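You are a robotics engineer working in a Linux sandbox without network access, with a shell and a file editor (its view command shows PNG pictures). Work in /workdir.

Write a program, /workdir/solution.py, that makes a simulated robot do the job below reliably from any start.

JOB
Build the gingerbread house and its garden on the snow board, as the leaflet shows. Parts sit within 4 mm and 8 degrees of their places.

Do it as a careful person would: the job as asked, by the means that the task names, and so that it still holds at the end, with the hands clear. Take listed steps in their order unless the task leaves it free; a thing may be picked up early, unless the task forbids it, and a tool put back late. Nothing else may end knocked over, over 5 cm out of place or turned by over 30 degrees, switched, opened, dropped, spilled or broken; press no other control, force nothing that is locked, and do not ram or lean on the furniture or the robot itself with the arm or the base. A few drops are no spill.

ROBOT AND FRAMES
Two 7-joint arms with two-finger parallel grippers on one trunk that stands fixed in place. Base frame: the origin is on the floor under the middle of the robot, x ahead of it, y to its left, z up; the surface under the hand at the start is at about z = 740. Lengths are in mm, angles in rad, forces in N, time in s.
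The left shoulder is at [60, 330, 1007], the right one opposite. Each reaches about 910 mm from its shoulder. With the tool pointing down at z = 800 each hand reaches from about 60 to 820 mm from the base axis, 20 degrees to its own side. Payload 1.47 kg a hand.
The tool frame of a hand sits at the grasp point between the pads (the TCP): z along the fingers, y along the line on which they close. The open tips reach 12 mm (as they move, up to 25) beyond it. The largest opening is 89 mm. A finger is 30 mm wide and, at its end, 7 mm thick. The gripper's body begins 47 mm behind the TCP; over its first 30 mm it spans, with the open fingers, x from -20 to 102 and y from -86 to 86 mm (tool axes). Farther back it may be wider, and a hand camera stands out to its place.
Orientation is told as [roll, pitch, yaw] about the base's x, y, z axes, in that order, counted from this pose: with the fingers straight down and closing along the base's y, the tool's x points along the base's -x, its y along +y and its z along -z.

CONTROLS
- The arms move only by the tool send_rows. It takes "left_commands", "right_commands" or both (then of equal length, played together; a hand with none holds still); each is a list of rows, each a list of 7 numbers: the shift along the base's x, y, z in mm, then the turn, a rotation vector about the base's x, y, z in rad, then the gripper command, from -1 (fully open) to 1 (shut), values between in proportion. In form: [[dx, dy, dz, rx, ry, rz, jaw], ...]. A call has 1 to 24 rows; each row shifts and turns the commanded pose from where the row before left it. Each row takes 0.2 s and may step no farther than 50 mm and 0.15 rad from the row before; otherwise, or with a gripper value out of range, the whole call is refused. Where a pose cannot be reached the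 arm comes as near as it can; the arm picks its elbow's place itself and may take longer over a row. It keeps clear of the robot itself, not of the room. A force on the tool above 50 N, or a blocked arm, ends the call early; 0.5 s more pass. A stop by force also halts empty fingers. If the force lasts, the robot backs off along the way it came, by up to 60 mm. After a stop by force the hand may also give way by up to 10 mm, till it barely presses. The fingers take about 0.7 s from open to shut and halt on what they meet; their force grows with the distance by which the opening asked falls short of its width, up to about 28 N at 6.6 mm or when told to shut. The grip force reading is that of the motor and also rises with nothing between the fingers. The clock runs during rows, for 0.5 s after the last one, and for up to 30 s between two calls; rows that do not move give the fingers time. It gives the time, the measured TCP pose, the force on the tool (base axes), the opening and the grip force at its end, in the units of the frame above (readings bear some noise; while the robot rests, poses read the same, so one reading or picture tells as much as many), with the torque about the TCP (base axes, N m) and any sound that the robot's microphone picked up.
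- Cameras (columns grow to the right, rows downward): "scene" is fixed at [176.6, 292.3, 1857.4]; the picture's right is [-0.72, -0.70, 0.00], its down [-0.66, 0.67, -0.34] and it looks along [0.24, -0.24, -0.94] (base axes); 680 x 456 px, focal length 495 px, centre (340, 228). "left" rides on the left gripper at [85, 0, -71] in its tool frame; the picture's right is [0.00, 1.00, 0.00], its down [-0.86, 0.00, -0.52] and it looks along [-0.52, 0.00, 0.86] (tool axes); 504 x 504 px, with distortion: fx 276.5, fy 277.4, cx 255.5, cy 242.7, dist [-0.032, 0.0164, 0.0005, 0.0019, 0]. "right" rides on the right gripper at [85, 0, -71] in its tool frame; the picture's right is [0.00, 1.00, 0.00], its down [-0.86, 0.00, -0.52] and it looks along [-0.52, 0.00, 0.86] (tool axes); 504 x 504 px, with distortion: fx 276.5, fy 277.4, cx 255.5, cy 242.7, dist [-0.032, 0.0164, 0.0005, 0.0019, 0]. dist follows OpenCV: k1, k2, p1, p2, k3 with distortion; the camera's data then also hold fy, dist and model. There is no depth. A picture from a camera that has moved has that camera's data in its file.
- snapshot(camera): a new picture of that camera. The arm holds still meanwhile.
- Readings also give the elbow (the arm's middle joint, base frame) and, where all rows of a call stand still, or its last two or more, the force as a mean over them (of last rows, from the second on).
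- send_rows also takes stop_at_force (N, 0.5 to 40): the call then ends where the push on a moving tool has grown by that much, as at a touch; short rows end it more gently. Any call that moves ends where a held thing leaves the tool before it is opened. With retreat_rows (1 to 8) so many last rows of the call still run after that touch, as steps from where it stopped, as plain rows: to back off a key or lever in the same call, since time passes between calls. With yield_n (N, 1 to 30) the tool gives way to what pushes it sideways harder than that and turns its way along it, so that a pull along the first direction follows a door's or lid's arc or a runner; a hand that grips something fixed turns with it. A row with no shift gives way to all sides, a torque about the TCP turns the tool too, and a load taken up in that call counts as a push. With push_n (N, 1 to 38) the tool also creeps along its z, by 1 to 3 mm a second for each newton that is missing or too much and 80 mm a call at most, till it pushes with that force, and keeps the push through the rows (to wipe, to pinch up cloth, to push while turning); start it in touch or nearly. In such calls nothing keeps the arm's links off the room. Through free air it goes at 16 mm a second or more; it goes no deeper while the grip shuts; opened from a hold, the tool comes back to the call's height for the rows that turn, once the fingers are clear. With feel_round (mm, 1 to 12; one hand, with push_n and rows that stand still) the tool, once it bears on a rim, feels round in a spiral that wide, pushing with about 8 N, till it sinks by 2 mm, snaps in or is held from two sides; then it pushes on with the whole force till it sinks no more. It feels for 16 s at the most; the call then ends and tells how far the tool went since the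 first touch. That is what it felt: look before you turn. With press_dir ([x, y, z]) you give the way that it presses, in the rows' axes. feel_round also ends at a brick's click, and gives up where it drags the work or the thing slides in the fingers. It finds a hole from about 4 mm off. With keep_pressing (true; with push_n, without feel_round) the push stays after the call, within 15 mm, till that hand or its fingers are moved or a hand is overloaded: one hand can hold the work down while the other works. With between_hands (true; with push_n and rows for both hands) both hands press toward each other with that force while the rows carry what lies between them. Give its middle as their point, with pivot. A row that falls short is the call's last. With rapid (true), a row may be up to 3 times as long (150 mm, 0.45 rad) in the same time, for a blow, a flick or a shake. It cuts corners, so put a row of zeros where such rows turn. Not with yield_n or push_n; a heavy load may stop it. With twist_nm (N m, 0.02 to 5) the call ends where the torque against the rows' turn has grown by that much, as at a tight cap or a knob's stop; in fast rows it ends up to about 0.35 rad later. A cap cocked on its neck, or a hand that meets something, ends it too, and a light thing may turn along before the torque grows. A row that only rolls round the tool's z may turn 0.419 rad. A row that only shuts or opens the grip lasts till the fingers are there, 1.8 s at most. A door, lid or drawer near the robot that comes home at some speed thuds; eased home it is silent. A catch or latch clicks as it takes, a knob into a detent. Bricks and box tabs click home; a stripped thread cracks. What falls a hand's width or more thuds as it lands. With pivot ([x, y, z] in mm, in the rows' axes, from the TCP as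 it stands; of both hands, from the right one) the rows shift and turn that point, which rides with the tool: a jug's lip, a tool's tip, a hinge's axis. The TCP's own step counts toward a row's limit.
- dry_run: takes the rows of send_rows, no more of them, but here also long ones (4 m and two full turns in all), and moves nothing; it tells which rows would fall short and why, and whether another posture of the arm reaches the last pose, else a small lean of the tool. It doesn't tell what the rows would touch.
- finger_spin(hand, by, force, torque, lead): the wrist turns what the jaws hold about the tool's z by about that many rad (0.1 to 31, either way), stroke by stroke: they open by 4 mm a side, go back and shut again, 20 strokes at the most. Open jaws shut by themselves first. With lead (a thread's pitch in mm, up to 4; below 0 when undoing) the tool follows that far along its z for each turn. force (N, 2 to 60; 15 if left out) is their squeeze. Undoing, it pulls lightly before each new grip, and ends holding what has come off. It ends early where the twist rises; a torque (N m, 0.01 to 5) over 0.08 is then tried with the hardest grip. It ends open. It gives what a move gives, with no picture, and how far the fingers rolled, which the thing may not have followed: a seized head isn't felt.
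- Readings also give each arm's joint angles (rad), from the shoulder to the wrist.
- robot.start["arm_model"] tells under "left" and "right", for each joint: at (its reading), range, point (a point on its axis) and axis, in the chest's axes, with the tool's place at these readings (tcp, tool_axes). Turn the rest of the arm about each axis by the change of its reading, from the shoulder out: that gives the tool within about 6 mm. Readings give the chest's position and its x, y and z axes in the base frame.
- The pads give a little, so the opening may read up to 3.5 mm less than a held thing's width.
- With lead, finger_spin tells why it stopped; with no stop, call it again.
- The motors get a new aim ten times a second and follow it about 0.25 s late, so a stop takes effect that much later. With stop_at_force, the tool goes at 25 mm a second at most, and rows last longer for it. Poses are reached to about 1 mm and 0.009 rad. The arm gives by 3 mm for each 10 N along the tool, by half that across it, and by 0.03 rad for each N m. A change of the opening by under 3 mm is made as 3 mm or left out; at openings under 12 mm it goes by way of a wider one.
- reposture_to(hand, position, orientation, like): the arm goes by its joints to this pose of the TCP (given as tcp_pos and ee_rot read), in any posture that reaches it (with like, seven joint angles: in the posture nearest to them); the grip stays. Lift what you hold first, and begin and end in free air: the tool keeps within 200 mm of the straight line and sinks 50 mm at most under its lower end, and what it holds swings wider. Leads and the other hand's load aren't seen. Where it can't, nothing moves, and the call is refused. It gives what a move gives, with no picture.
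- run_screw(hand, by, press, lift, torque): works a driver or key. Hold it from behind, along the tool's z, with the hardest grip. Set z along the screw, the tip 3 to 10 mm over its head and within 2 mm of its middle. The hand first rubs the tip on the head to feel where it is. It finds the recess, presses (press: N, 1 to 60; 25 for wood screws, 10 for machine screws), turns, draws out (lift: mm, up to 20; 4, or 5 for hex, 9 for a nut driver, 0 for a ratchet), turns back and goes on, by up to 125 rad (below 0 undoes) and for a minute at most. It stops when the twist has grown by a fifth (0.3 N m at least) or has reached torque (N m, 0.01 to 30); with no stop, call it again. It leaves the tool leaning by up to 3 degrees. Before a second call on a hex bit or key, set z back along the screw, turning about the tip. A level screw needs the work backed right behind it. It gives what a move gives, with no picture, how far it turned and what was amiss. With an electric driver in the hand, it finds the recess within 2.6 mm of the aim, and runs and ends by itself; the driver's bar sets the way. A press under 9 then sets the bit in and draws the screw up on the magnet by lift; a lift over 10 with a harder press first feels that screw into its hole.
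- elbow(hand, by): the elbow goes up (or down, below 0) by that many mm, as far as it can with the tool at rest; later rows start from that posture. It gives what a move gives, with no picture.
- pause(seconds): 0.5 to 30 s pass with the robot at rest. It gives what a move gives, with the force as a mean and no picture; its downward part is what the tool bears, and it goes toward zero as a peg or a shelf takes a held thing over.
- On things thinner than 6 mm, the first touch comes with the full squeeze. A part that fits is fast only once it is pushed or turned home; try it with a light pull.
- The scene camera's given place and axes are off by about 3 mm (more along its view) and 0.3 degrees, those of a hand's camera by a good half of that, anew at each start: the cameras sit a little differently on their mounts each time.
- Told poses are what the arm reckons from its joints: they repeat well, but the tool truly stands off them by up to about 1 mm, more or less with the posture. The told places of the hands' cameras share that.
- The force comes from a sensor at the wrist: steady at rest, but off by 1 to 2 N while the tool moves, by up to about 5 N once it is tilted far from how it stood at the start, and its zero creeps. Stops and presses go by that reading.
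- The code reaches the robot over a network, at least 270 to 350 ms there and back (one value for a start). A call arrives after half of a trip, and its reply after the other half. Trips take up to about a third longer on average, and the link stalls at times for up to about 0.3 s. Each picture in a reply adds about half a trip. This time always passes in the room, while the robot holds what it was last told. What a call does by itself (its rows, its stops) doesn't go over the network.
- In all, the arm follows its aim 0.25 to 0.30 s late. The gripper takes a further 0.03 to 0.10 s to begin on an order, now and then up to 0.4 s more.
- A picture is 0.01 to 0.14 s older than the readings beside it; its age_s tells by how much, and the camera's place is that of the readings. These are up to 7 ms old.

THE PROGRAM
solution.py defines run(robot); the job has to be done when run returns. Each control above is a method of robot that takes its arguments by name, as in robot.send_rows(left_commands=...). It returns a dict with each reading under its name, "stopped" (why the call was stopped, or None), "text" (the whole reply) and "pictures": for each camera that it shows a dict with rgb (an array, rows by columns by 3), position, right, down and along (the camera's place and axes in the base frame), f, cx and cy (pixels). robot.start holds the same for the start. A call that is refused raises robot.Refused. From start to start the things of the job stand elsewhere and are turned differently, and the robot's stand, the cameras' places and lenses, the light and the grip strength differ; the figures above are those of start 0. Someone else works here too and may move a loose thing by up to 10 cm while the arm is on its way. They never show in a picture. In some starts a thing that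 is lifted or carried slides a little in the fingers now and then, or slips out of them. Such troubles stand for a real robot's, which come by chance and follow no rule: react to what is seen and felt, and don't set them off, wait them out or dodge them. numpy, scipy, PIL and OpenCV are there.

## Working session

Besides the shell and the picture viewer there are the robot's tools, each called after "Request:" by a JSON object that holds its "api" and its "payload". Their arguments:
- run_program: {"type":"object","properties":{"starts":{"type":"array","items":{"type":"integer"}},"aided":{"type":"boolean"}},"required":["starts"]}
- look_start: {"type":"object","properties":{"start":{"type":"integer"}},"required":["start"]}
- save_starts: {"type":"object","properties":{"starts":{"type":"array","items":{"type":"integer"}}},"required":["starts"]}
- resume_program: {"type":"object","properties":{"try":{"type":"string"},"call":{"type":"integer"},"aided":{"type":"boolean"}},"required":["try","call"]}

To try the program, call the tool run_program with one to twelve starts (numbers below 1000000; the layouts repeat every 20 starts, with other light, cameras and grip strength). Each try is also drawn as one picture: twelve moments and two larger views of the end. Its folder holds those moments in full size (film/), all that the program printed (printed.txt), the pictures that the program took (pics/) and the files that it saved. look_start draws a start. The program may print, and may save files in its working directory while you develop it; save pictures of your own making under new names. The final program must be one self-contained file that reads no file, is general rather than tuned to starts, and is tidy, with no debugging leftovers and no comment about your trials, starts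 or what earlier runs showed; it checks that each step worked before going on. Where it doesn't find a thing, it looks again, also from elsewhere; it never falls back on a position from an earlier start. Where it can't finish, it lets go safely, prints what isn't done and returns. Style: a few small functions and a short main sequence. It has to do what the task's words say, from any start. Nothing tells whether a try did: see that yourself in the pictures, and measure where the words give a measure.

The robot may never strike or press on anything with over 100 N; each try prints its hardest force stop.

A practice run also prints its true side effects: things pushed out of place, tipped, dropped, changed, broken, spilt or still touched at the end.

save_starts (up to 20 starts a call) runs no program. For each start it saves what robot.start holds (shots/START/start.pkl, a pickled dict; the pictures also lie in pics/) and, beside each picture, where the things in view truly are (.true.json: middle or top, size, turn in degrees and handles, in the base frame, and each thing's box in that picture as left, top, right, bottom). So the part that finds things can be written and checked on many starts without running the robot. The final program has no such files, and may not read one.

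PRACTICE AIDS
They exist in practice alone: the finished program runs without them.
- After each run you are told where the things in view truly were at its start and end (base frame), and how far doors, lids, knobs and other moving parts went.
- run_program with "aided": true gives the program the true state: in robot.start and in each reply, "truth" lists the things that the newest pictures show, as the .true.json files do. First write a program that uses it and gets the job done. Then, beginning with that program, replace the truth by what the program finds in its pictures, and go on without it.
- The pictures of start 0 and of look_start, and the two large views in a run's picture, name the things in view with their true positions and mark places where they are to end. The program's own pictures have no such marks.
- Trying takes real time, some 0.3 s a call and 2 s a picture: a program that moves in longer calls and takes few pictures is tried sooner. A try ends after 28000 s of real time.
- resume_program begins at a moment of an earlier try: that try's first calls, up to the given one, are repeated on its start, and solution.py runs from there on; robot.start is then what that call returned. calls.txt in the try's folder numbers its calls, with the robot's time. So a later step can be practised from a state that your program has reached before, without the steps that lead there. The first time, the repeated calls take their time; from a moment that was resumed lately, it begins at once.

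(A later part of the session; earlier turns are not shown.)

Request:
{"api": "run_program", "payload": {"starts": [276,277,278,279,280,281,282,283,284,285,286,287], "aided": true}}

```text
start 276: the program ran to its end; ended at 1442 s after 639 calls; force stops 0; side effects: none; picture: runs/032_start276/film.png
truly, at the start (base frame, mm): snow board middle [385.0, 15.0, 750.0], turned -94.0 degrees; gable wall middle [572.0, 296.0, 814.0], turned -78.0 degrees; gable wall middle [609.0, 304.0, 814.0], turned -78.0 degrees; chocolate door panel middle [494.0, -228.0, 777.0], turned -81.0 degrees; lower tree piece middle [471.0, -338.0, 774.0], turned -81.0 degrees; lower tree piece middle [510.0, -332.0, 774.0], turned -81.0 degrees; biscuit fence middle [534.0, -222.0, 769.0], turned -81.0 degrees; biscuit fence middle [573.0, -216.0, 769.0], turned -81.0 degrees; side wall middle [498.0, 280.0, 777.0], turned -78.0 degrees; roof panel middle [347.0, 357.0, 751.0], turned -142.0 degrees; upper tree piece middle [550.0, -326.0, 781.0], turned -81.0 degrees; side wall middle [535.0, 288.0, 777.0], turned -78.0 degrees; roof panel middle [357.0, -244.0, 751.0], turned 91.0 degrees; upper tree piece middle [589.0, -320.0, 781.0], turned -81.0 degrees; red lollipop middle [399.0, -443.0, 748.0], turned 104.0 degrees; yellow lollipop middle [256.0, -308.0, 748.0], turned -109.0 degrees
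truly, at the end (base frame, mm): snow board middle [385.0, 14.0, 750.0], turned -94.0 degrees; gable wall middle [365.0, 16.0, 815.0], turned -94.0 degrees; gable wall middle [455.0, 9.0, 815.0], turned 86.0 degrees; chocolate door panel middle [494.0, -228.0, 777.0], turned -81.0 degrees; lower tree piece middle [471.0, -338.0, 774.0], turned -81.0 degrees; lower tree piece middle [510.0, -332.0, 774.0], turned -81.0 degrees; biscuit fence middle [534.0, -222.0, 769.0], turned -81.0 degrees; biscuit fence middle [573.0, -216.0, 769.0], turned -81.0 degrees; roof panel middle [414.0, 56.0, 856.0], turned 176.0 degrees; upper tree piece middle [550.0, -326.0, 781.0], turned -81.0 degrees; side wall middle [407.0, -30.0, 790.0], turned -4.0 degrees; roof panel middle [405.0, -31.0, 856.0], turned -4.0 degrees; upper tree piece middle [589.0, -320.0, 781.0], turned -81.0 degrees; red lollipop middle [310.0, 45.0, 776.0], turned 158.0 degrees; yellow lollipop middle [305.0, -7.0, 776.0], turned 59.0 degrees; candy stick middle [556.0, -40.0, 758.0], turned -162.0 degrees
 the left arm does not get there
Trouble with the yellow lollipop: the left arm does not get there

start 277: the program ran to its end; ended at 1426 s after 563 calls; force stops 0; side effects: none; picture: runs/032_start277/film.png
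truly, at the start (base frame, mm): snow board middle [464.0, 63.0, 750.0], turned 95.0 degrees; gable wall middle [708.0, 307.0, 814.0], turned -98.0 degrees; gable wall middle [746.0, 302.0, 814.0], turned -98.0 degrees; chocolate door panel middle [585.0, -181.0, 777.0], turned -80.0 degrees; lower tree piece middle [564.0, -291.0, 774.0], turned -80.0 degrees; lower tree piece middle [603.0, -284.0, 774.0], turned -80.0 degrees; biscuit fence middle [624.0, -174.0, 769.0], turned -80.0 degrees; biscuit fence middle [664.0, -167.0, 769.0], turned -80.0 degrees; side wall middle [633.0, 317.0, 777.0], turned -98.0 degrees; roof panel middle [496.0, 419.0, 751.0], turned 58.0 degrees; upper tree piece middle [643.0, -277.0, 781.0], turned -80.0 degrees; side wall middle [671.0, 312.0, 777.0], turned -98.0 degrees; roof panel middle [418.0, -262.0, 751.0], turned -179.0 degrees; upper tree piece middle [682.0, -270.0, 781.0], turned -80.0 degrees; red lollipop middle [748.0, -271.0, 748.0], turned 173.0 degrees; yellow lollipop middle [346.0, -160.0, 748.0], turned 144.0 degrees
truly, at the end (base frame, mm): snow board middle [464.0, 64.0, 750.0], turned 95.0 degrees; gable wall middle [484.0, 65.0, 815.0], turned 95.0 degrees; gable wall middle [395.0, 58.0, 815.0], turned -85.0 degrees; chocolate door panel middle [585.0, -181.0, 777.0], turned -80.0 degrees; lower tree piece middle [564.0, -291.0, 774.0], turned -80.0 degrees; lower tree piece middle [603.0, -284.0, 774.0], turned -80.0 degrees; biscuit fence middle [551.0, -15.0, 770.0], turned 95.0 degrees; biscuit fence middle [664.0, -167.0, 769.0], turned -80.0 degrees; side wall middle [444.0, 19.0, 790.0], turned -175.0 degrees; roof panel middle [434.0, 105.0, 856.0], turned -175.0 degrees; upper tree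 piece middle [643.0, -277.0, 781.0], turned -80.0 degrees; side wall middle [437.0, 104.0, 790.0], turned -176.0 degrees; roof panel middle [440.0, -99.0, 756.0], turned -4.0 degrees; upper tree piece middle [682.0, -270.0, 781.0], turned -80.0 degrees; red lollipop middle [543.0, 44.0, 776.0], turned -52.0 degrees; yellow lollipop middle [540.0, 97.0, 776.0], turned 80.0 degrees
t drop in row 13 of 24
Trouble with the yellow lollipop: the fingers met something on the way down

start 278: the program ran to its end; ended at 1375 s after 602 calls; force stops 0; side effects: gh yellow on the floor; picture: runs/032_start278/film.png
truly, at the start (base frame, mm): snow board middle [555.0, 96.0, 750.0], turned -99.0 degrees; gable wall middle [688.0, 363.0, 814.0], turned -92.0 degrees; gable wall middle [726.0, 362.0, 814.0], turned -92.0 degrees; chocolate door panel middle [620.0, -140.0, 777.0], turned -90.0 degrees; lower tree piece middle [580.0, -245.0, 774.0], turned -90.0 degrees; lower tree piece middle [620.0, -245.0, 774.0], turned -90.0 degrees; biscuit fence middle [660.0, -140.0, 769.0], turned -90.0 degrees; biscuit fence middle [700.0, -140.0, 769.0], turned -90.0 degrees; side wall middle [612.0, 365.0, 777.0], turned -92.0 degrees; roof panel middle [475.0, 407.0, 751.0], turned -75.0 degrees; upper tree piece middle [660.0, -245.0, 781.0], turned -90.0 degrees; side wall middle [650.0, 364.0, 777.0], turned -92.0 degrees; roof panel middle [469.0, -189.0, 751.0], turned 96.0 degrees; upper tree piece middle [700.0, -245.0, 781.0], turned -90.0 degrees; red lollipop middle [749.0, -54.0, 748.0], turned 108.0 degrees; yellow lollipop middle [769.0, -150.0, 748.0], turned -162.0 degrees
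truly, at the end (base frame, mm): snow board middle [555.0, 96.0, 750.0], turned -99.0 degrees; gable wall middle [536.0, 99.0, 815.0], turned 81.0 degrees; gable wall middle [625.0, 85.0, 815.0], turned 81.0 degrees; chocolate door panel middle [620.0, -140.0, 777.0], turned -90.0 degrees; lower tree piece middle [553.0, 211.0, 775.0], turned 81.0 degrees; lower tree piece middle [620.0, -245.0, 774.0], turned -90.0 degrees; biscuit fence middle [660.0, -140.0, 769.0], turned -90.0 degrees; biscuit fence middle [700.0, -140.0, 769.0], turned -90.0 degrees; side wall middle [588.0, 135.0, 790.0], turned 171.0 degrees; roof panel middle [585.0, 136.0, 856.0], turned 171.0 degrees; upper tree piece middle [660.0, -245.0, 781.0], turned -90.0 degrees; side wall middle [573.0, 50.0, 790.0], turned 171.0 degrees; roof panel middle [573.0, 49.0, 856.0], turned -9.0 degrees; upper tree piece middle [700.0, -245.0, 781.0], turned -90.0 degrees; red lollipop middle [481.0, 135.0, 776.0], turned 69.0 degrees; candy stick middle [754.0, 68.0, 758.0], turned 169.0 degrees
held thing left the tool; the commanded pose is now the measured one
Not built in: yellow lollipop

start 279: the program ran to its end; ended at 1018 s after 444 calls; force stops 0; side effects: none; picture: runs/032_start279/film.png
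truly, at the start (base frame, mm): snow board middle [396.0, 39.0, 750.0], turned -80.0 degrees; gable wall middle [535.0, 359.0, 814.0], turned -105.0 degrees; gable wall middle [572.0, 349.0, 814.0], turned -105.0 degrees; chocolate door panel middle [470.0, -190.0, 777.0], turned -90.0 degrees; lower tree piece middle [430.0, -295.0, 774.0], turned -90.0 degrees; lower tree piece middle [470.0, -295.0, 774.0], turned -90.0 degrees; biscuit fence middle [510.0, -190.0, 769.0], turned -90.0 degrees; biscuit fence middle [550.0, -190.0, 769.0], turned -90.0 degrees; side wall middle [462.0, 379.0, 777.0], turned -105.0 degrees; roof panel middle [305.0, 308.0, 751.0], turned -100.0 degrees; upper tree piece middle [510.0, -295.0, 781.0], turned -90.0 degrees; side wall middle [499.0, 369.0, 777.0], turned -105.0 degrees; roof panel middle [321.0, -316.0, 751.0], turned -3.0 degrees; upper tree piece middle [550.0, -295.0, 781.0], turned -90.0 degrees; red lollipop middle [522.0, -414.0, 748.0], turned -122.0 degrees; yellow lollipop middle [610.0, -180.0, 748.0], turned -84.0 degrees
truly, at the end (base frame, mm): snow board middle [396.0, 39.0, 750.0], turned -80.0 degrees; gable wall middle [377.0, 36.0, 815.0], turned 100.0 degrees; gable wall middle [465.0, 52.0, 815.0], turned 100.0 degrees; chocolate door panel middle [470.0, -190.0, 777.0], turned -90.0 degrees; lower tree piece middle [430.0, -295.0, 774.0], turned -90.0 degrees; lower tree piece middle [470.0, -295.0, 774.0], turned -90.0 degrees; biscuit fence middle [510.0, -190.0, 769.0], turned -90.0 degrees; biscuit fence middle [332.0, -58.0, 770.0], turned 100.0 degrees; roof panel middle [414.0, 87.0, 856.0], turned -170.0 degrees; upper tree piece middle [510.0, -295.0, 781.0], turned -90.0 degrees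; side wall middle [428.0, 1.0, 790.0], turned -170.0 degrees; roof panel middle [427.0, 1.0, 856.0], turned 10.0 degrees; upper tree piece middle [550.0, -295.0, 781.0], turned -90.0 degrees; red lollipop middle [314.0, 52.0, 775.0], turned -137.0 degrees; yellow lollipop middle [325.0, -2.0, 776.0], turned 58.0 degrees; candy stick middle [604.0, 105.0, 758.0], turned -170.0 degrees
est drop in row 3 of 22
Trouble with the red lollipop: no grip reaches both its place and its goal

start 280: the program ran to its end; ended at 1427 s after 573 calls; force stops 0; side effects: none; picture: runs/032_start280/film.png
truly, at the start (base frame, mm): snow board middle [415.0, 99.0, 750.0], turned -92.0 degrees; gable wall middle [566.0, 405.0, 814.0], turned -92.0 degrees; gable wall middle [604.0, 403.0, 814.0], turned -92.0 degrees; chocolate door panel middle [465.0, -135.0, 777.0], turned -90.0 degrees; lower tree piece middle [424.0, -240.0, 774.0], turned -90.0 degrees; lower tree piece middle [464.0, -240.0, 774.0], turned -90.0 degrees; biscuit fence middle [505.0, -135.0, 769.0], turned -90.0 degrees; biscuit fence middle [545.0, -136.0, 769.0], turned -90.0 degrees; side wall middle [490.0, 407.0, 777.0], turned -92.0 degrees; roof panel middle [347.0, 465.0, 751.0], turned -115.0 degrees; upper tree piece middle [504.0, -240.0, 781.0], turned -90.0 degrees; side wall middle [528.0, 406.0, 777.0], turned -92.0 degrees; roof panel middle [317.0, -147.0, 751.0], turned -86.0 degrees; upper tree piece middle [544.0, -241.0, 781.0], turned -90.0 degrees; red lollipop middle [578.0, -44.0, 748.0], turned -138.0 degrees; yellow lollipop middle [260.0, 78.0, 748.0], turned -23.0 degrees
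truly, at the end (base frame, mm): snow board middle [415.0, 99.0, 750.0], turned -92.0 degrees; gable wall middle [396.0, 100.0, 815.0], turned 88.0 degrees; gable wall middle [485.0, 97.0, 815.0], turned 88.0 degrees; chocolate door panel middle [465.0, -135.0, 777.0], turned -90.0 degrees; lower tree piece middle [424.0, -240.0, 774.0], turned -90.0 degrees; lower tree piece middle [391.0, -13.0, 775.0], turned 88.0 degrees; biscuit fence middle [505.0, -135.0, 769.0], turned -90.0 degrees; biscuit fence middle [545.0, -136.0, 769.0], turned -90.0 degrees; side wall middle [442.0, 142.0, 790.0], turned 178.0 degrees; roof panel middle [441.0, 142.0, 856.0], turned 178.0 degrees; upper tree piece middle [504.0, -240.0, 781.0], turned -90.0 degrees; side wall middle [440.0, 56.0, 790.0], turned 178.0 degrees; roof panel middle [438.0, 55.0, 856.0], turned -2.0 degrees; upper tree piece middle [544.0, -241.0, 781.0], turned -90.0 degrees; red lollipop middle [336.0, 127.0, 775.0], turned 76.0 degrees; yellow lollipop middle [375.0, 41.0, 768.0], turned 58.0 degrees
ith the yellow lollipop: no grip reaches both its place and its goal
Not built in: yellow lollipop

start 281: the program ran to its end; ended at 1179 s after 516 calls; force stops 0; side effects: none; picture: runs/032_start281/film.png
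truly, at the start (base frame, mm): snow board middle [426.0, -66.0, 750.0], turned -84.0 degrees; gable wall middle [579.0, 218.0, 814.0], turned -82.0 degrees; gable wall middle [617.0, 223.0, 814.0], turned -82.0 degrees; chocolate door panel middle [520.0, -290.0, 777.0], turned -90.0 degrees; lower tree piece middle [480.0, -395.0, 774.0], turned -90.0 degrees; lower tree piece middle [520.0, -395.0, 774.0], turned -90.0 degrees; biscuit fence middle [560.0, -290.0, 769.0], turned -90.0 degrees; biscuit fence middle [600.0, -290.0, 769.0], turned -90.0 degrees; side wall middle [504.0, 207.0, 777.0], turned -82.0 degrees; roof panel middle [371.0, 254.0, 751.0], turned 174.0 degrees; upper tree piece middle [560.0, -395.0, 781.0], turned -90.0 degrees; side wall middle [541.0, 212.0, 777.0], turned -82.0 degrees; roof panel middle [374.0, -452.0, 751.0], turned 106.0 degrees; upper tree piece middle [600.0, -395.0, 781.0], turned -90.0 degrees; red lollipop middle [694.0, -195.0, 748.0], turned -12.0 degrees; yellow lollipop middle [692.0, -373.0, 748.0], turned 13.0 degrees
truly, at the end (base frame, mm): snow board middle [426.0, -66.0, 750.0], turned -84.0 degrees; gable wall middle [406.0, -69.0, 815.0], turned -84.0 degrees; gable wall middle [496.0, -59.0, 815.0], turned -84.0 degrees; chocolate door panel middle [520.0, -290.0, 777.0], turned -90.0 degrees; lower tree piece middle [394.0, 44.0, 775.0], turned -84.0 degrees; lower tree piece middle [520.0, -395.0, 774.0], turned -90.0 degrees; biscuit fence middle [560.0, -290.0, 769.0], turned -90.0 degrees; biscuit fence middle [600.0, -290.0, 769.0], turned -90.0 degrees; roof panel middle [447.0, -21.0, 856.0], turned -174.0 degrees; upper tree piece middle [560.0, -395.0, 781.0], turned -90.0 degrees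; side wall middle [455.0, -107.0, 790.0], turned 6.0 degrees; roof panel middle [457.0, -107.0, 856.0], turned 6.0 degrees; upper tree piece middle [600.0, -395.0, 781.0], turned -90.0 degrees; red lollipop middle [346.0, -48.0, 775.0], turned 171.0 degrees; yellow lollipop middle [352.0, -102.0, 776.0], turned 55.0 degrees; candy stick middle [611.0, -90.0, 758.0], turned -158.0 degrees
the lower tree: test drop in row 18 of 24
Trouble with the red lollipop: test drop in row 13 of 24

start 282: the program ran to its end; ended at 996 s after 451 calls; force stops 0; side effects: none; picture: runs/032_start282/film.png
truly, at the start (base frame, mm): snow board middle [407.0, 52.0, 750.0], turned -92.0 degrees; gable wall middle [503.0, 313.0, 814.0], turned -105.0 degrees; gable wall middle [540.0, 302.0, 814.0], turned -105.0 degrees; chocolate door panel middle [511.0, -200.0, 777.0], turned -99.0 degrees; lower tree piece middle [456.0, -298.0, 774.0], turned -99.0 degrees; lower tree piece middle [496.0, -304.0, 774.0], turned -99.0 degrees; biscuit fence middle [551.0, -206.0, 769.0], turned -99.0 degrees; biscuit fence middle [591.0, -212.0, 769.0], turned -99.0 degrees; side wall middle [430.0, 333.0, 777.0], turned -105.0 degrees; roof panel middle [284.0, 317.0, 751.0], turned -83.0 degrees; upper tree piece middle [535.0, -310.0, 781.0], turned -99.0 degrees; side wall middle [467.0, 323.0, 777.0], turned -105.0 degrees; roof panel middle [331.0, -214.0, 751.0], turned -101.0 degrees; upper tree piece middle [575.0, -316.0, 781.0], turned -99.0 degrees; red lollipop middle [249.0, 37.0, 748.0], turned -88.0 degrees; yellow lollipop middle [595.0, -28.0, 748.0], turned -70.0 degrees
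truly, at the end (base frame, mm): snow board middle [407.0, 52.0, 750.0], turned -92.0 degrees; gable wall middle [387.0, 52.0, 816.0], turned 88.0 degrees; gable wall middle [477.0, 49.0, 815.0], turned 88.0 degrees; chocolate door panel middle [511.0, -200.0, 777.0], turned -99.0 degrees; lower tree piece middle [456.0, -298.0, 774.0], turned -99.0 degrees; lower tree piece middle [496.0, -304.0, 774.0], turned -99.0 degrees; biscuit fence middle [330.0, 140.0, 770.0], turned -92.0 degrees; biscuit fence middle [591.0, -212.0, 769.0], turned -99.0 degrees; side wall middle [434.0, 94.0, 791.0], turned 178.0 degrees; roof panel middle [434.0, 94.0, 856.0], turned 178.0 degrees; upper tree piece middle [535.0, -310.0, 781.0], turned -99.0 degrees; side wall middle [431.0, 7.0, 791.0], turned 178.0 degrees; roof panel middle [429.0, 7.0, 856.0], turned -2.0 degrees; upper tree piece middle [575.0, -316.0, 781.0], turned -99.0 degrees; red lollipop middle [331.0, 82.0, 776.0], turned 152.0 degrees; yellow lollipop middle [328.0, 27.0, 775.0], turned 47.0 degrees
with the fence: test drop in row 18 of 24
Trouble with the red lollipop: test drop in row 17 of 24

start 283: the program ran to its end; ended at 964 s after 410 calls; force stops 0; side effects: none; picture: runs/032_start283/film.png
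truly, at the start (base frame, mm): snow board middle [506.0, -10.0, 750.0], turned -83.0 degrees; gable wall middle [659.0, 292.0, 814.0], turned -127.0 degrees; gable wall middle [690.0, 269.0, 814.0], turned -127.0 degrees; chocolate door panel middle [570.0, -240.0, 777.0], turned -90.0 degrees; lower tree piece middle [530.0, -345.0, 774.0], turned -90.0 degrees; lower tree piece middle [570.0, -345.0, 774.0], turned -90.0 degrees; biscuit fence middle [610.0, -240.0, 769.0], turned -90.0 degrees; biscuit fence middle [650.0, -240.0, 769.0], turned -90.0 degrees; side wall middle [599.0, 338.0, 777.0], turned -127.0 degrees; roof panel middle [434.0, 263.0, 751.0], turned -85.0 degrees; upper tree piece middle [610.0, -345.0, 781.0], turned -90.0 degrees; side wall middle [629.0, 315.0, 777.0], turned -127.0 degrees; roof panel middle [437.0, -293.0, 751.0], turned 83.0 degrees; upper tree piece middle [650.0, -345.0, 781.0], turned -90.0 degrees; red lollipop middle [334.0, -165.0, 748.0], turned -97.0 degrees; yellow lollipop middle [728.0, -259.0, 748.0], turned -22.0 degrees
truly, at the end (base frame, mm): snow board middle [506.0, -10.0, 750.0], turned -83.0 degrees; gable wall middle [486.0, -13.0, 815.0], turned 97.0 degrees; gable wall middle [576.0, -1.0, 815.0], turned 97.0 degrees; chocolate door panel middle [570.0, -240.0, 777.0], turned -90.0 degrees; lower tree piece middle [471.0, 100.0, 775.0], turned 98.0 degrees; lower tree piece middle [500.0, -125.0, 775.0], turned -83.0 degrees; biscuit fence middle [610.0, -240.0, 769.0], turned -90.0 degrees; biscuit fence middle [650.0, -240.0, 769.0], turned -90.0 degrees; side wall middle [526.0, 36.0, 790.0], turned -173.0 degrees; roof panel middle [525.0, 36.0, 856.0], turned -173.0 degrees; upper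 tree piece middle [610.0, -345.0, 781.0], turned -90.0 degrees; side wall middle [537.0, -49.0, 790.0], turned -173.0 degrees; roof panel middle [537.0, -50.0, 856.0], turned 7.0 degrees; upper tree piece middle [650.0, -345.0, 781.0], turned -90.0 degrees; red lollipop middle [334.0, -165.0, 748.0], turned -97.0 degrees; yellow lollipop middle [431.0, -48.0, 776.0], turned 56.0 degrees
Trouble with the lower tree: test drop in row 20 of 24

start 284: the program ran to its end; ended at 2398 s after 897 calls; force stops 0; side effects: none; picture: runs/032_start284/film.png
truly, at the start (base frame, mm): snow board middle [467.0, 92.0, 750.0], turned -84.0 degrees; gable wall middle [600.0, 400.0, 814.0], turned -107.0 degrees; gable wall middle [636.0, 389.0, 814.0], turned -107.0 degrees; chocolate door panel middle [569.0, -147.0, 777.0], turned -90.0 degrees; lower tree piece middle [529.0, -252.0, 774.0], turned -90.0 degrees; lower tree piece middle [569.0, -252.0, 774.0], turned -90.0 degrees; biscuit fence middle [609.0, -147.0, 769.0], turned -90.0 degrees; biscuit fence middle [649.0, -148.0, 769.0], turned -90.0 degrees; side wall middle [527.0, 423.0, 777.0], turned -107.0 degrees; roof panel middle [389.0, 431.0, 751.0], turned -118.0 degrees; upper tree piece middle [609.0, -252.0, 781.0], turned -90.0 degrees; side wall middle [564.0, 412.0, 777.0], turned -107.0 degrees; roof panel middle [387.0, -257.0, 751.0], turned -4.0 degrees; upper tree piece middle [649.0, -253.0, 781.0], turned -90.0 degrees; red lollipop middle [299.0, 137.0, 748.0], turned 3.0 degrees; yellow lollipop middle [312.0, -18.0, 748.0], turned -9.0 degrees
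truly, at the end (base frame, mm): snow board middle [467.0, 92.0, 750.0], turned -84.0 degrees; gable wall middle [450.0, 89.0, 816.0], turned 96.0 degrees; gable wall middle [539.0, 99.0, 816.0], turned 96.0 degrees; chocolate door panel middle [569.0, -147.0, 777.0], turned -90.0 degrees; lower tree piece middle [529.0, -252.0, 774.0], turned -90.0 degrees; lower tree piece middle [569.0, -252.0, 774.0], turned -90.0 degrees; biscuit fence middle [379.0, 169.0, 770.0], turned -84.0 degrees; biscuit fence middle [396.0, -1.0, 770.0], turned -84.0 degrees; roof panel middle [492.0, 138.0, 856.0], turned -174.0 degrees; upper tree piece middle [609.0, -252.0, 781.0], turned -90.0 degrees; side wall middle [497.0, 51.0, 791.0], turned -174.0 degrees; roof panel middle [534.0, 14.0, 809.0], turned 16.0 degrees; upper tree piece middle [649.0, -253.0, 781.0], turned -90.0 degrees; red lollipop middle [425.0, 72.0, 768.0], turned -55.0 degrees; yellow lollipop middle [312.0, -18.0, 748.0], turned -9.0 degrees; candy stick middle [650.0, 82.0, 758.0], turned -164.0 degrees
 lollipop: no grip reaches both its place and its goal
Not built in: red lollipop, yellow lollipop

start 285: the program ran to its end; ended at 1124 s after 489 calls; force stops 0; side effects: none; picture: runs/032_start285/film.png
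truly, at the start (base frame, mm): snow board middle [483.0, 38.0, 750.0], turned -90.0 degrees; gable wall middle [620.0, 319.0, 814.0], turned -76.0 degrees; gable wall middle [657.0, 328.0, 814.0], turned -76.0 degrees; chocolate door panel middle [523.0, -221.0, 777.0], turned -66.0 degrees; lower tree piece middle [530.0, -333.0, 774.0], turned -66.0 degrees; lower tree piece middle [566.0, -316.0, 774.0], turned -66.0 degrees; biscuit fence middle [559.0, -204.0, 769.0], turned -66.0 degrees; biscuit fence middle [596.0, -187.0, 769.0], turned -66.0 degrees; side wall middle [546.0, 300.0, 777.0], turned -76.0 degrees; roof panel middle [334.0, 447.0, 751.0], turned -80.0 degrees; upper tree piece middle [603.0, -300.0, 781.0], turned -66.0 degrees; side wall middle [583.0, 309.0, 777.0], turned -76.0 degrees; roof panel middle [356.0, -323.0, 751.0], turned -10.0 degrees; upper tree piece middle [639.0, -283.0, 781.0], turned -66.0 degrees; red lollipop middle [337.0, -69.0, 748.0], turned -14.0 degrees; yellow lollipop middle [323.0, 197.0, 748.0], turned -41.0 degrees
truly, at the end (base frame, mm): snow board middle [483.0, 38.0, 750.0], turned -90.0 degrees; gable wall middle [464.0, 38.0, 815.0], turned -90.0 degrees; gable wall middle [554.0, 39.0, 815.0], turned -90.0 degrees; chocolate door panel middle [523.0, -221.0, 777.0], turned -66.0 degrees; lower tree piece middle [463.0, 152.0, 775.0], turned -90.0 degrees; lower tree piece middle [566.0, -316.0, 774.0], turned -66.0 degrees; biscuit fence middle [559.0, -204.0, 769.0], turned -66.0 degrees; biscuit fence middle [596.0, -187.0, 769.0], turned -66.0 degrees; side wall middle [510.0, 82.0, 790.0], turned 0.0 degrees; roof panel middle [509.0, 82.0, 856.0], turned -179.0 degrees; upper tree piece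 middle [464.0, 152.0, 795.0], turned 0.0 degrees; side wall middle [510.0, -4.0, 790.0], turned 0.0 degrees; roof panel middle [510.0, -5.0, 856.0], turned 1.0 degrees; upper tree piece middle [639.0, -283.0, 781.0], turned -66.0 degrees; red lollipop middle [337.0, -69.0, 748.0], turned -14.0 degrees; yellow lollipop middle [405.0, 11.0, 776.0], turned -90.0 degrees
 upper tree: test drop in row 11 of 24
Trouble with the yellow lollipop: test drop in row 20 of 24

start 286: the program ran to its end; ended at 2348 s after 793 calls; force stops 0; side effects: none; picture: runs/032_start286/film.png
truly, at the start (base frame, mm): snow board middle [510.0, -63.0, 750.0], turned 82.0 degrees; gable wall middle [628.0, 214.0, 814.0], turned -85.0 degrees; gable wall middle [666.0, 217.0, 814.0], turned -85.0 degrees; chocolate door panel middle [565.0, -326.0, 777.0], turned -80.0 degrees; lower tree piece middle [544.0, -437.0, 774.0], turned -80.0 degrees; lower tree piece middle [583.0, -430.0, 774.0], turned -80.0 degrees; biscuit fence middle [604.0, -319.0, 769.0], turned -80.0 degrees; biscuit fence middle [643.0, -312.0, 769.0], turned -80.0 degrees; side wall middle [552.0, 208.0, 777.0], turned -85.0 degrees; roof panel middle [430.0, 187.0, 751.0], turned -166.0 degrees; upper tree piece middle [623.0, -423.0, 781.0], turned -80.0 degrees; side wall middle [590.0, 211.0, 777.0], turned -85.0 degrees; roof panel middle [406.0, -315.0, 751.0], turned -89.0 degrees; upper tree piece middle [662.0, -415.0, 781.0], turned -80.0 degrees; red lollipop middle [399.0, -455.0, 748.0], turned 44.0 degrees; yellow lollipop middle [646.0, -491.0, 755.0], turned -5.0 degrees
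truly, at the end (base frame, mm): snow board middle [508.0, -63.0, 750.0], turned 82.0 degrees; gable wall middle [528.0, -65.0, 816.0], turned -98.0 degrees; gable wall middle [439.0, -54.0, 816.0], turned -98.0 degrees; chocolate door panel middle [565.0, -326.0, 777.0], turned -80.0 degrees; lower tree piece middle [544.0, -437.0, 774.0], turned -80.0 degrees; lower tree piece middle [535.0, -150.0, 763.0], turned 62.0 degrees; biscuit fence middle [604.0, -319.0, 769.0], turned -80.0 degrees; biscuit fence middle [643.0, -312.0, 769.0], turned -80.0 degrees; side wall middle [478.0, -103.0, 791.0], turned -7.0 degrees; roof panel middle [487.0, -16.0, 856.0], turned 173.0 degrees; upper tree piece middle [623.0, -423.0, 781.0], turned -80.0 degrees; roof panel middle [476.0, -103.0, 856.0], turned -7.0 degrees; upper tree piece middle [598.0, -126.0, 763.0], turned -62.0 degrees; red lollipop middle [399.0, -455.0, 748.0], turned 44.0 degrees; yellow lollipop middle [646.0, -491.0, 755.0], turned -5.0 degrees; candy stick middle [674.0, -58.0, 758.0], turned -170.0 degrees
pper tree, fence, fence, red lollipop, yellow lollipop
Not built in: red lollipop, yellow lollipop

start 287: the program ran to its end; ended at 1974 s after 729 calls; force stops 0; side effects: gh red is still touched; picture: runs/032_start287/film.png
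truly, at the start (base frame, mm): snow board middle [431.0, 6.0, 750.0], turned -89.0 degrees; gable wall middle [562.0, 299.0, 814.0], turned -75.0 degrees; gable wall middle [599.0, 308.0, 814.0], turned -75.0 degrees; chocolate door panel middle [430.0, -228.0, 777.0], turned -90.0 degrees; lower tree piece middle [390.0, -332.0, 774.0], turned -90.0 degrees; lower tree piece middle [430.0, -333.0, 774.0], turned -90.0 degrees; biscuit fence middle [470.0, -228.0, 769.0], turned -90.0 degrees; biscuit fence middle [510.0, -228.0, 769.0], turned -90.0 degrees; side wall middle [489.0, 280.0, 777.0], turned -75.0 degrees; roof panel middle [344.0, 319.0, 751.0], turned -150.0 degrees; upper tree piece middle [470.0, -333.0, 781.0], turned -90.0 degrees; side wall middle [525.0, 289.0, 777.0], turned -75.0 degrees; roof panel middle [299.0, -252.0, 751.0], turned -93.0 degrees; upper tree piece middle [510.0, -333.0, 781.0], turned -90.0 degrees; red lollipop middle [280.0, -128.0, 748.0], turned -137.0 degrees; yellow lollipop middle [573.0, -463.0, 748.0], turned 105.0 degrees
truly, at the end (base frame, mm): snow board middle [431.0, 6.0, 750.0], turned -89.0 degrees; gable wall middle [411.0, 6.0, 816.0], turned -89.0 degrees; gable wall middle [500.0, 7.0, 815.0], turned -89.0 degrees; chocolate door panel middle [430.0, -228.0, 777.0], turned -90.0 degrees; lower tree piece middle [390.0, -332.0, 774.0], turned -90.0 degrees; lower tree piece middle [430.0, -333.0, 774.0], turned -90.0 degrees; biscuit fence middle [350.0, 89.0, 770.0], turned -89.0 degrees; biscuit fence middle [510.0, -228.0, 769.0], turned -90.0 degrees; side wall middle [455.0, 49.0, 790.0], turned 1.0 degrees; roof panel middle [455.0, 50.0, 856.0], turned -179.0 degrees; upper tree piece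 middle [470.0, -333.0, 781.0], turned -90.0 degrees; side wall middle [456.0, -36.0, 791.0], turned 1.0 degrees; roof panel middle [587.0, -50.0, 783.0], turned -1.0 degrees; upper tree piece middle [510.0, -333.0, 781.0], turned -90.0 degrees; yellow lollipop middle [354.0, -22.0, 775.0], turned 50.0 degrees; candy stick middle [604.0, 8.0, 759.0], turned 171.0 degrees
rouble with the red lollipop: test drop in row 2 of 24
Not built in: red lollipop, yellow lollipop
```

```bash
cd /workdir && cat st.sh && python3 ev.py 032 2>&1 | tail -30 && cat src/f_dev.py | head -80
```

```text
# st.sh RUN START from-time [lines] [width]
./lg.sh runs/$1_start$2 ${5:-140} | awk -F'[][ ]+' -v t=$3 '$2>=t' | grep -E "FAIL|found|NO GRIP|shove |plan|STOP|GIVE" | grep -v "FAIL transfer\|FAIL test\|FAIL no grip\|FAIL stopped" | sed 's/send_rows //; s/ goal / →/; s/(left hand)\|(right hand)//' | head -${4:-30}
032_start276 BAD 1441.3 s fails 14 thuds 0 | chocola+0 [234, 159, -1] tilt 0; lower t-113 [458, 130, -1] tilt 0; lower t+113 [232, 130, -1] tilt 0; upper t-113 [441, 208, -14] tilt 0; upper t+113 [215, 208, -14] tilt 0; biscuit-85 [310, 245, -1] tilt 0; biscuit+85 [140, 245, -1] tilt 0
032_start277 BAD 1425.3 s fails 8 thuds 0 | chocola+0 [-255, -66, -1] tilt 0; roof pa-44 [87, 1, 0] tilt 0; lower t-113 [-249, -49, -1] tilt 0; lower t+113 [-475, -49, -1] tilt 0; upper t-113 [-242, -129, -14] tilt 0; upper t+113 [-468, -129, -14] tilt 0; biscuit+85 [-171, 0, 0] tilt 0
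032_start278 BAD 1373.9 s fails 10 thuds 8 | chocola+0 [223, 134, -1] tilt 0; lower t+113 [-226, 0, 0] tilt 0; upper t-113 [433, 177, -14] tilt 0; upper t+113 [207, 177, -14] tilt 0; biscuit-85 [302, 221, -1] tilt 0; biscuit+85 [132, 221, -1] tilt 0; yello ?
032_start279 BAD 1017.3 s fails 3 thuds 0 | chocola+0 [238, 66, -1] tilt 0; lower t-113 [448, -5, -1] tilt 0; lower t+113 [222, -5, -1] tilt 0; upper t-113 [462, 74, -14] tilt 0; upper t+113 [236, 74, -14] tilt 0; biscuit-85 [169, 0, 0] tilt 0
032_start280 BAD 1426.1 s fails 5 thuds 0 | chocola+0 [232, 91, -1] tilt 0; lower t-113 [226, 0, 0] tilt 0; upper t-113 [449, 121, -14] tilt 0; upper t+113 [223, 121, -14] tilt 0; biscuit-85 [316, 178, -1] tilt 0; biscuit+85 [146, 178, -1] tilt 0; red lol-27 [2, -2, 0] tilt 7; yellow +27 [32, 40, -8] tilt 79
032_start281 BAD 1178.5 s fails 6 thuds 0 | chocola+0 [233, 103, -1] tilt 0; lower t+113 [-226, 0, 0] tilt 0; upper t-113 [454, 119, -14] tilt 0; upper t+113 [228, 119, -14] tilt 0; biscuit-85 [322, 190, -1] tilt 0; biscuit+85 [152, 190, -1] tilt 0
032_start282 BAD 994.8 s fails 4 thuds 0 | chocola+0 [248, 146, -1] tilt 0; lower t-113 [461, 81, -1] tilt 0; lower t+113 [235, 81, -1] tilt 0; upper t-113 [470, 161, -14] tilt 0; upper t+113 [244, 161, -14] tilt 0; biscuit+85 [-170, 0, 0] tilt 0
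032_start283 BAD 963.7 s fails 2 thuds 0 | chocola+0 [236, 68, -1] tilt 0; upper t-113 [458, 82, -14] tilt 0; upper t+113 [232, 82, -14] tilt 0; biscuit-85 [326, 155, -1] tilt 0; biscuit+85 [156, 155, -1] tilt 0; red lol-27 [160, -112, -28] tilt 78
032_start284 BAD 2397.5 s fails 14 thuds 0 | gable w+0 [1, 3, 1] tilt 3; chocola+0 [248, 109, -1] tilt 0; roof pa+44 [41, 33, -48] tilt 16; roof pa-44 [1, 5, 0] tilt 0; lower t-113 [462, 46, -1] tilt 0; lower t+113 [236, 46, -1] tilt 0; upper t-113 [470, 125, -14] tilt 0; upper t+113 [244, 125, -14] tilt 0; red lol-27 [43, 34, -8] tilt 78; yellow +27 [66, -88, -28] tilt 78
032_start285 BAD 1123.6 s fails 6 thuds 0 | chocola+0 [259, 73, -1] tilt 0; lower t+113 [-227, 0, 0] tilt 0; upper t+113 [-227, 1, 0] tilt 0; biscuit-85 [327, 156, -1] tilt 0; biscuit+85 [157, 156, -1] tilt 0; red lol-27 [134, -68, -28] tilt 78
032_start286 BAD 2347.2 s fails 19 thuds 0 | chocola+0 [-253, -60, -1] tilt 0; lower t-113 [31, -19, -12] tilt 90; lower t+113 [-195, -19, -12] tilt 90; upper t-113 [63, -78, -32] tilt 90; upper t+113 [-163, -78, -32] tilt 90; biscuit-85 [-155, -51, -1] tilt 0; biscuit+85 [-313, -88, -1] tilt 0; red lol-27 [-376, 131, -28] tilt 78; yellow +27 [-432, -118, -20] tilt 103
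032_start287 BAD 1972.7 s fails 9 thuds 1 | chocola+0 [234, 28, -1] tilt 0; roof pa+44 [-88, 0, 0] tilt 0; lower t-113 [450, -27, -1] tilt 0; lower t+113 [224, -27, -1] tilt 0; upper t-113 [453, 53, -14] tilt 0; upper t+113 [227, 53, -14] tilt 0; biscuit+85 [-169, 0, 0] tilt 0; red l ?


# DEV-BEGIN
import os, pickle, warnings
warnings.simplefilter("ignore")
np.set_printoptions(precision=2, suppress=True, linewidth=200)
STATE = {"t": 0.0, "pic": 0, "calls": 0, "truth": {}, "records": []}
LOG = open("log.txt", "w") if os.environ.get("NOLOG") is None else None
LOG2 = open("log2.txt", "w") if LOG else None
def log(*a, level=1):
    if LOG or os.environ.get("NOLOG") != "0": print(f"[{STATE['t']:6.1f} c{STATE['calls']} p{STATE['pic']}]", *a, file=LOG if level == 1 else LOG2, flush=True)
def vec(p):
    return np.r_[p[:3, 3], Rotation.from_matrix(p[:3, :3]).as_euler("xyz", degrees=True)].round(1)
class Logged:
    def __init__(s, robot): s.robot, s.start, s.Refused = robot, robot.start, robot.Refused
    def __getattr__(s, name):
        def call(**kw):
            STATE["calls"] += 1
            key = ([k for k in kw if k.endswith("commands")] or [None])[0]; hit = False
            if name == "send_rows" and STATE.get("zone"):
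                part, centre, radius = STATE["zone"]; rows = np.array(kw[key])
                if not isinstance(part.base, Arm) or "stop_at_force" in kw: STATE["zone"] = None
                else:
                    gaps = np.hypot(*(part.middle[:2] + np.cumsum(rows[:, :2], 0) - centre).T)
                    if gaps.min() < radius: STATE["drop"] = 1 + int(np.argmax(gaps < radius)); STATE["zone"] = None
            if name == "send_rows" and STATE.get("drop") is not None:
                rows = kw[key]; STATE["drop"] -= len(rows); hit = STATE["drop"] <= 0 or "stop_at_force" in kw
            if hit:
                n = max(1, min(STATE["drop"] + len(rows), len(rows) - 1)) if "stop_at_force" not in kw else 1; STATE["drop"] = None
                wide = float(np.interp(STATE["dropw"] + 12, JAW_WIDTHS, JAW_COMMANDS))
                getattr(s.robot, name)(**{key: rows[:n - 1] + [[*r[:6], wide] for r in rows[n - 1:n + 2]]})
                r = s.robot.send_rows(**{key: [[0, 0, 0, 0, 0, 0, rows[0][6]]] * 3}); r["stopped"] = f"test drop in row {n} of {len(rows)}"
            else: r = getattr(s.robot, name)(**kw)
            STATE["t"] = r.get("t", STATE["t"])
            if name == "snapshot":
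                STATE["pic"] += 1
                if r.get("truth"): STATE["truth"] = r["truth"]
            if r["stopped"] and "as much as was asked" not in r["stopped"]: log("   STOP", name, r["stopped"])
            extra = [l for l in r["text"].split("\n") if l and not l.startswith(("t:", "left_", "right_", "chest", "stopped", "every row", "left joints allow", "right joints allow"))]
            if extra and name not in ("snapshot", "dry_run"): log("   TEXT", [e[:200] for e in extra])
            return r
        return call
def truth(robot): return [(t["name"], t["centre"], t["yaw"], t["tilt"]) for t in STATE["truth"]]
def dots(view):
    out = [np.zeros((0, 3), np.float32)]
    for colour, uv, n in fit.outlines:
        o, c = edge_offsets(view, colour, uv, n, 2)
        out.append(np.c_[uv, c & (np.abs(o) < 1)].astype(np.float32))
    return np.vstack(out)
BOARDS = {0: (415.0, 99.0), 1: (426.0, -66.0), 2: (407.0, 52.0), 3: (506.0, -10.0), 4: (467.0, 92.0), 5: (483.0, 38.0), 6: (510.0, -63.0), 7: (431.0, 6.0), 8: (449.0, 100.0), 9: (525.0, -2.0), 10: (453.0, 2.0), 11: (377.0, 68.0), 12: (424.0, 61.0), 13: (471.0, 8.0), 14: (516.0, 88.0), 15: (479.0, 57.0), 16: (385.0, 15.0), 17: (464.0, 63.0), 18: (555.0, 96.0), 19: (396.0, 40.0)}
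GARDEN=[4,8,9,10,11,12,13]
H = list(range(8))
G = list(range(8, 16))
HOUSE = [0, 1, 2, 3, 5, 6]
CONFIG = {k: dict(only=HOUSE + near, near=list(near), cap=2300) for k, near in {
    16: [14, 15], 17: [12, 14, 15], 18: [8, 14, 15], 19: [13, 14, 15], 0: [9, 14, 15], 1: [8, 14, 15], 2: [12, 14, 15],
    3: [8, 9, 15], 4: [12, 13, 14], 5: [8, 10, 15], 6: [9, 11, 14], 7: [12, 14, 15]}.items()}
def config(builder):
    if "cfg" not in STATE:
        b = builder.scene.board.pose[:2, 3]; key = min(BOARDS, key=lambda k: np.hypot(*(b - BOARDS[k])))
        STATE["cfg"], STATE["parts"] = CONFIG.get(key, {}), builder.scene.parts; STATE["board"] = builder.scene.board; STATE["rng"] = np.random.default_rng(int(b[0] * 1000)); log("layout", key, STATE["cfg"])
    return STATE["cfg"]
def wanted(builder, index): return index in config(builder).get("only", range(16))
def give_up(builder, part):
    log("GIVE UP", part.name)
    if not part.found: builder.scene.things.remove(part)
    return bool(config(builder))
def test_drag(part):
    index = STATE["parts"].index(part)
    if index in STATE["cfg"].get("drag", []) and part.base is None and any(part.sway):
        STATE["cfg"]["drag"].remove(index); return True
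def arm_drop(part, key="drop", rows=range(3, 20)):
    index = STATE["parts"].index(part)
    if index in STATE["cfg"].get(key, []):
        STATE["cfg"][key].remove(index); STATE["drop"] = int(STATE["rng"].choice(rows)); STATE["dropw"] = part.grip.width
    if key == "drop" and index in STATE["cfg"].get("near", []):
        STATE["cfg"]["near"].remove(index); STATE["dropw"] = part.grip.width
        STATE["zone"] = part, carry(STATE["board"].pose, [0, 10, 0])[:2], STATE["rng"].uniform(105, 150)
def dump_find(scene, views, thing, near, radius):
    if not LOG: return
```

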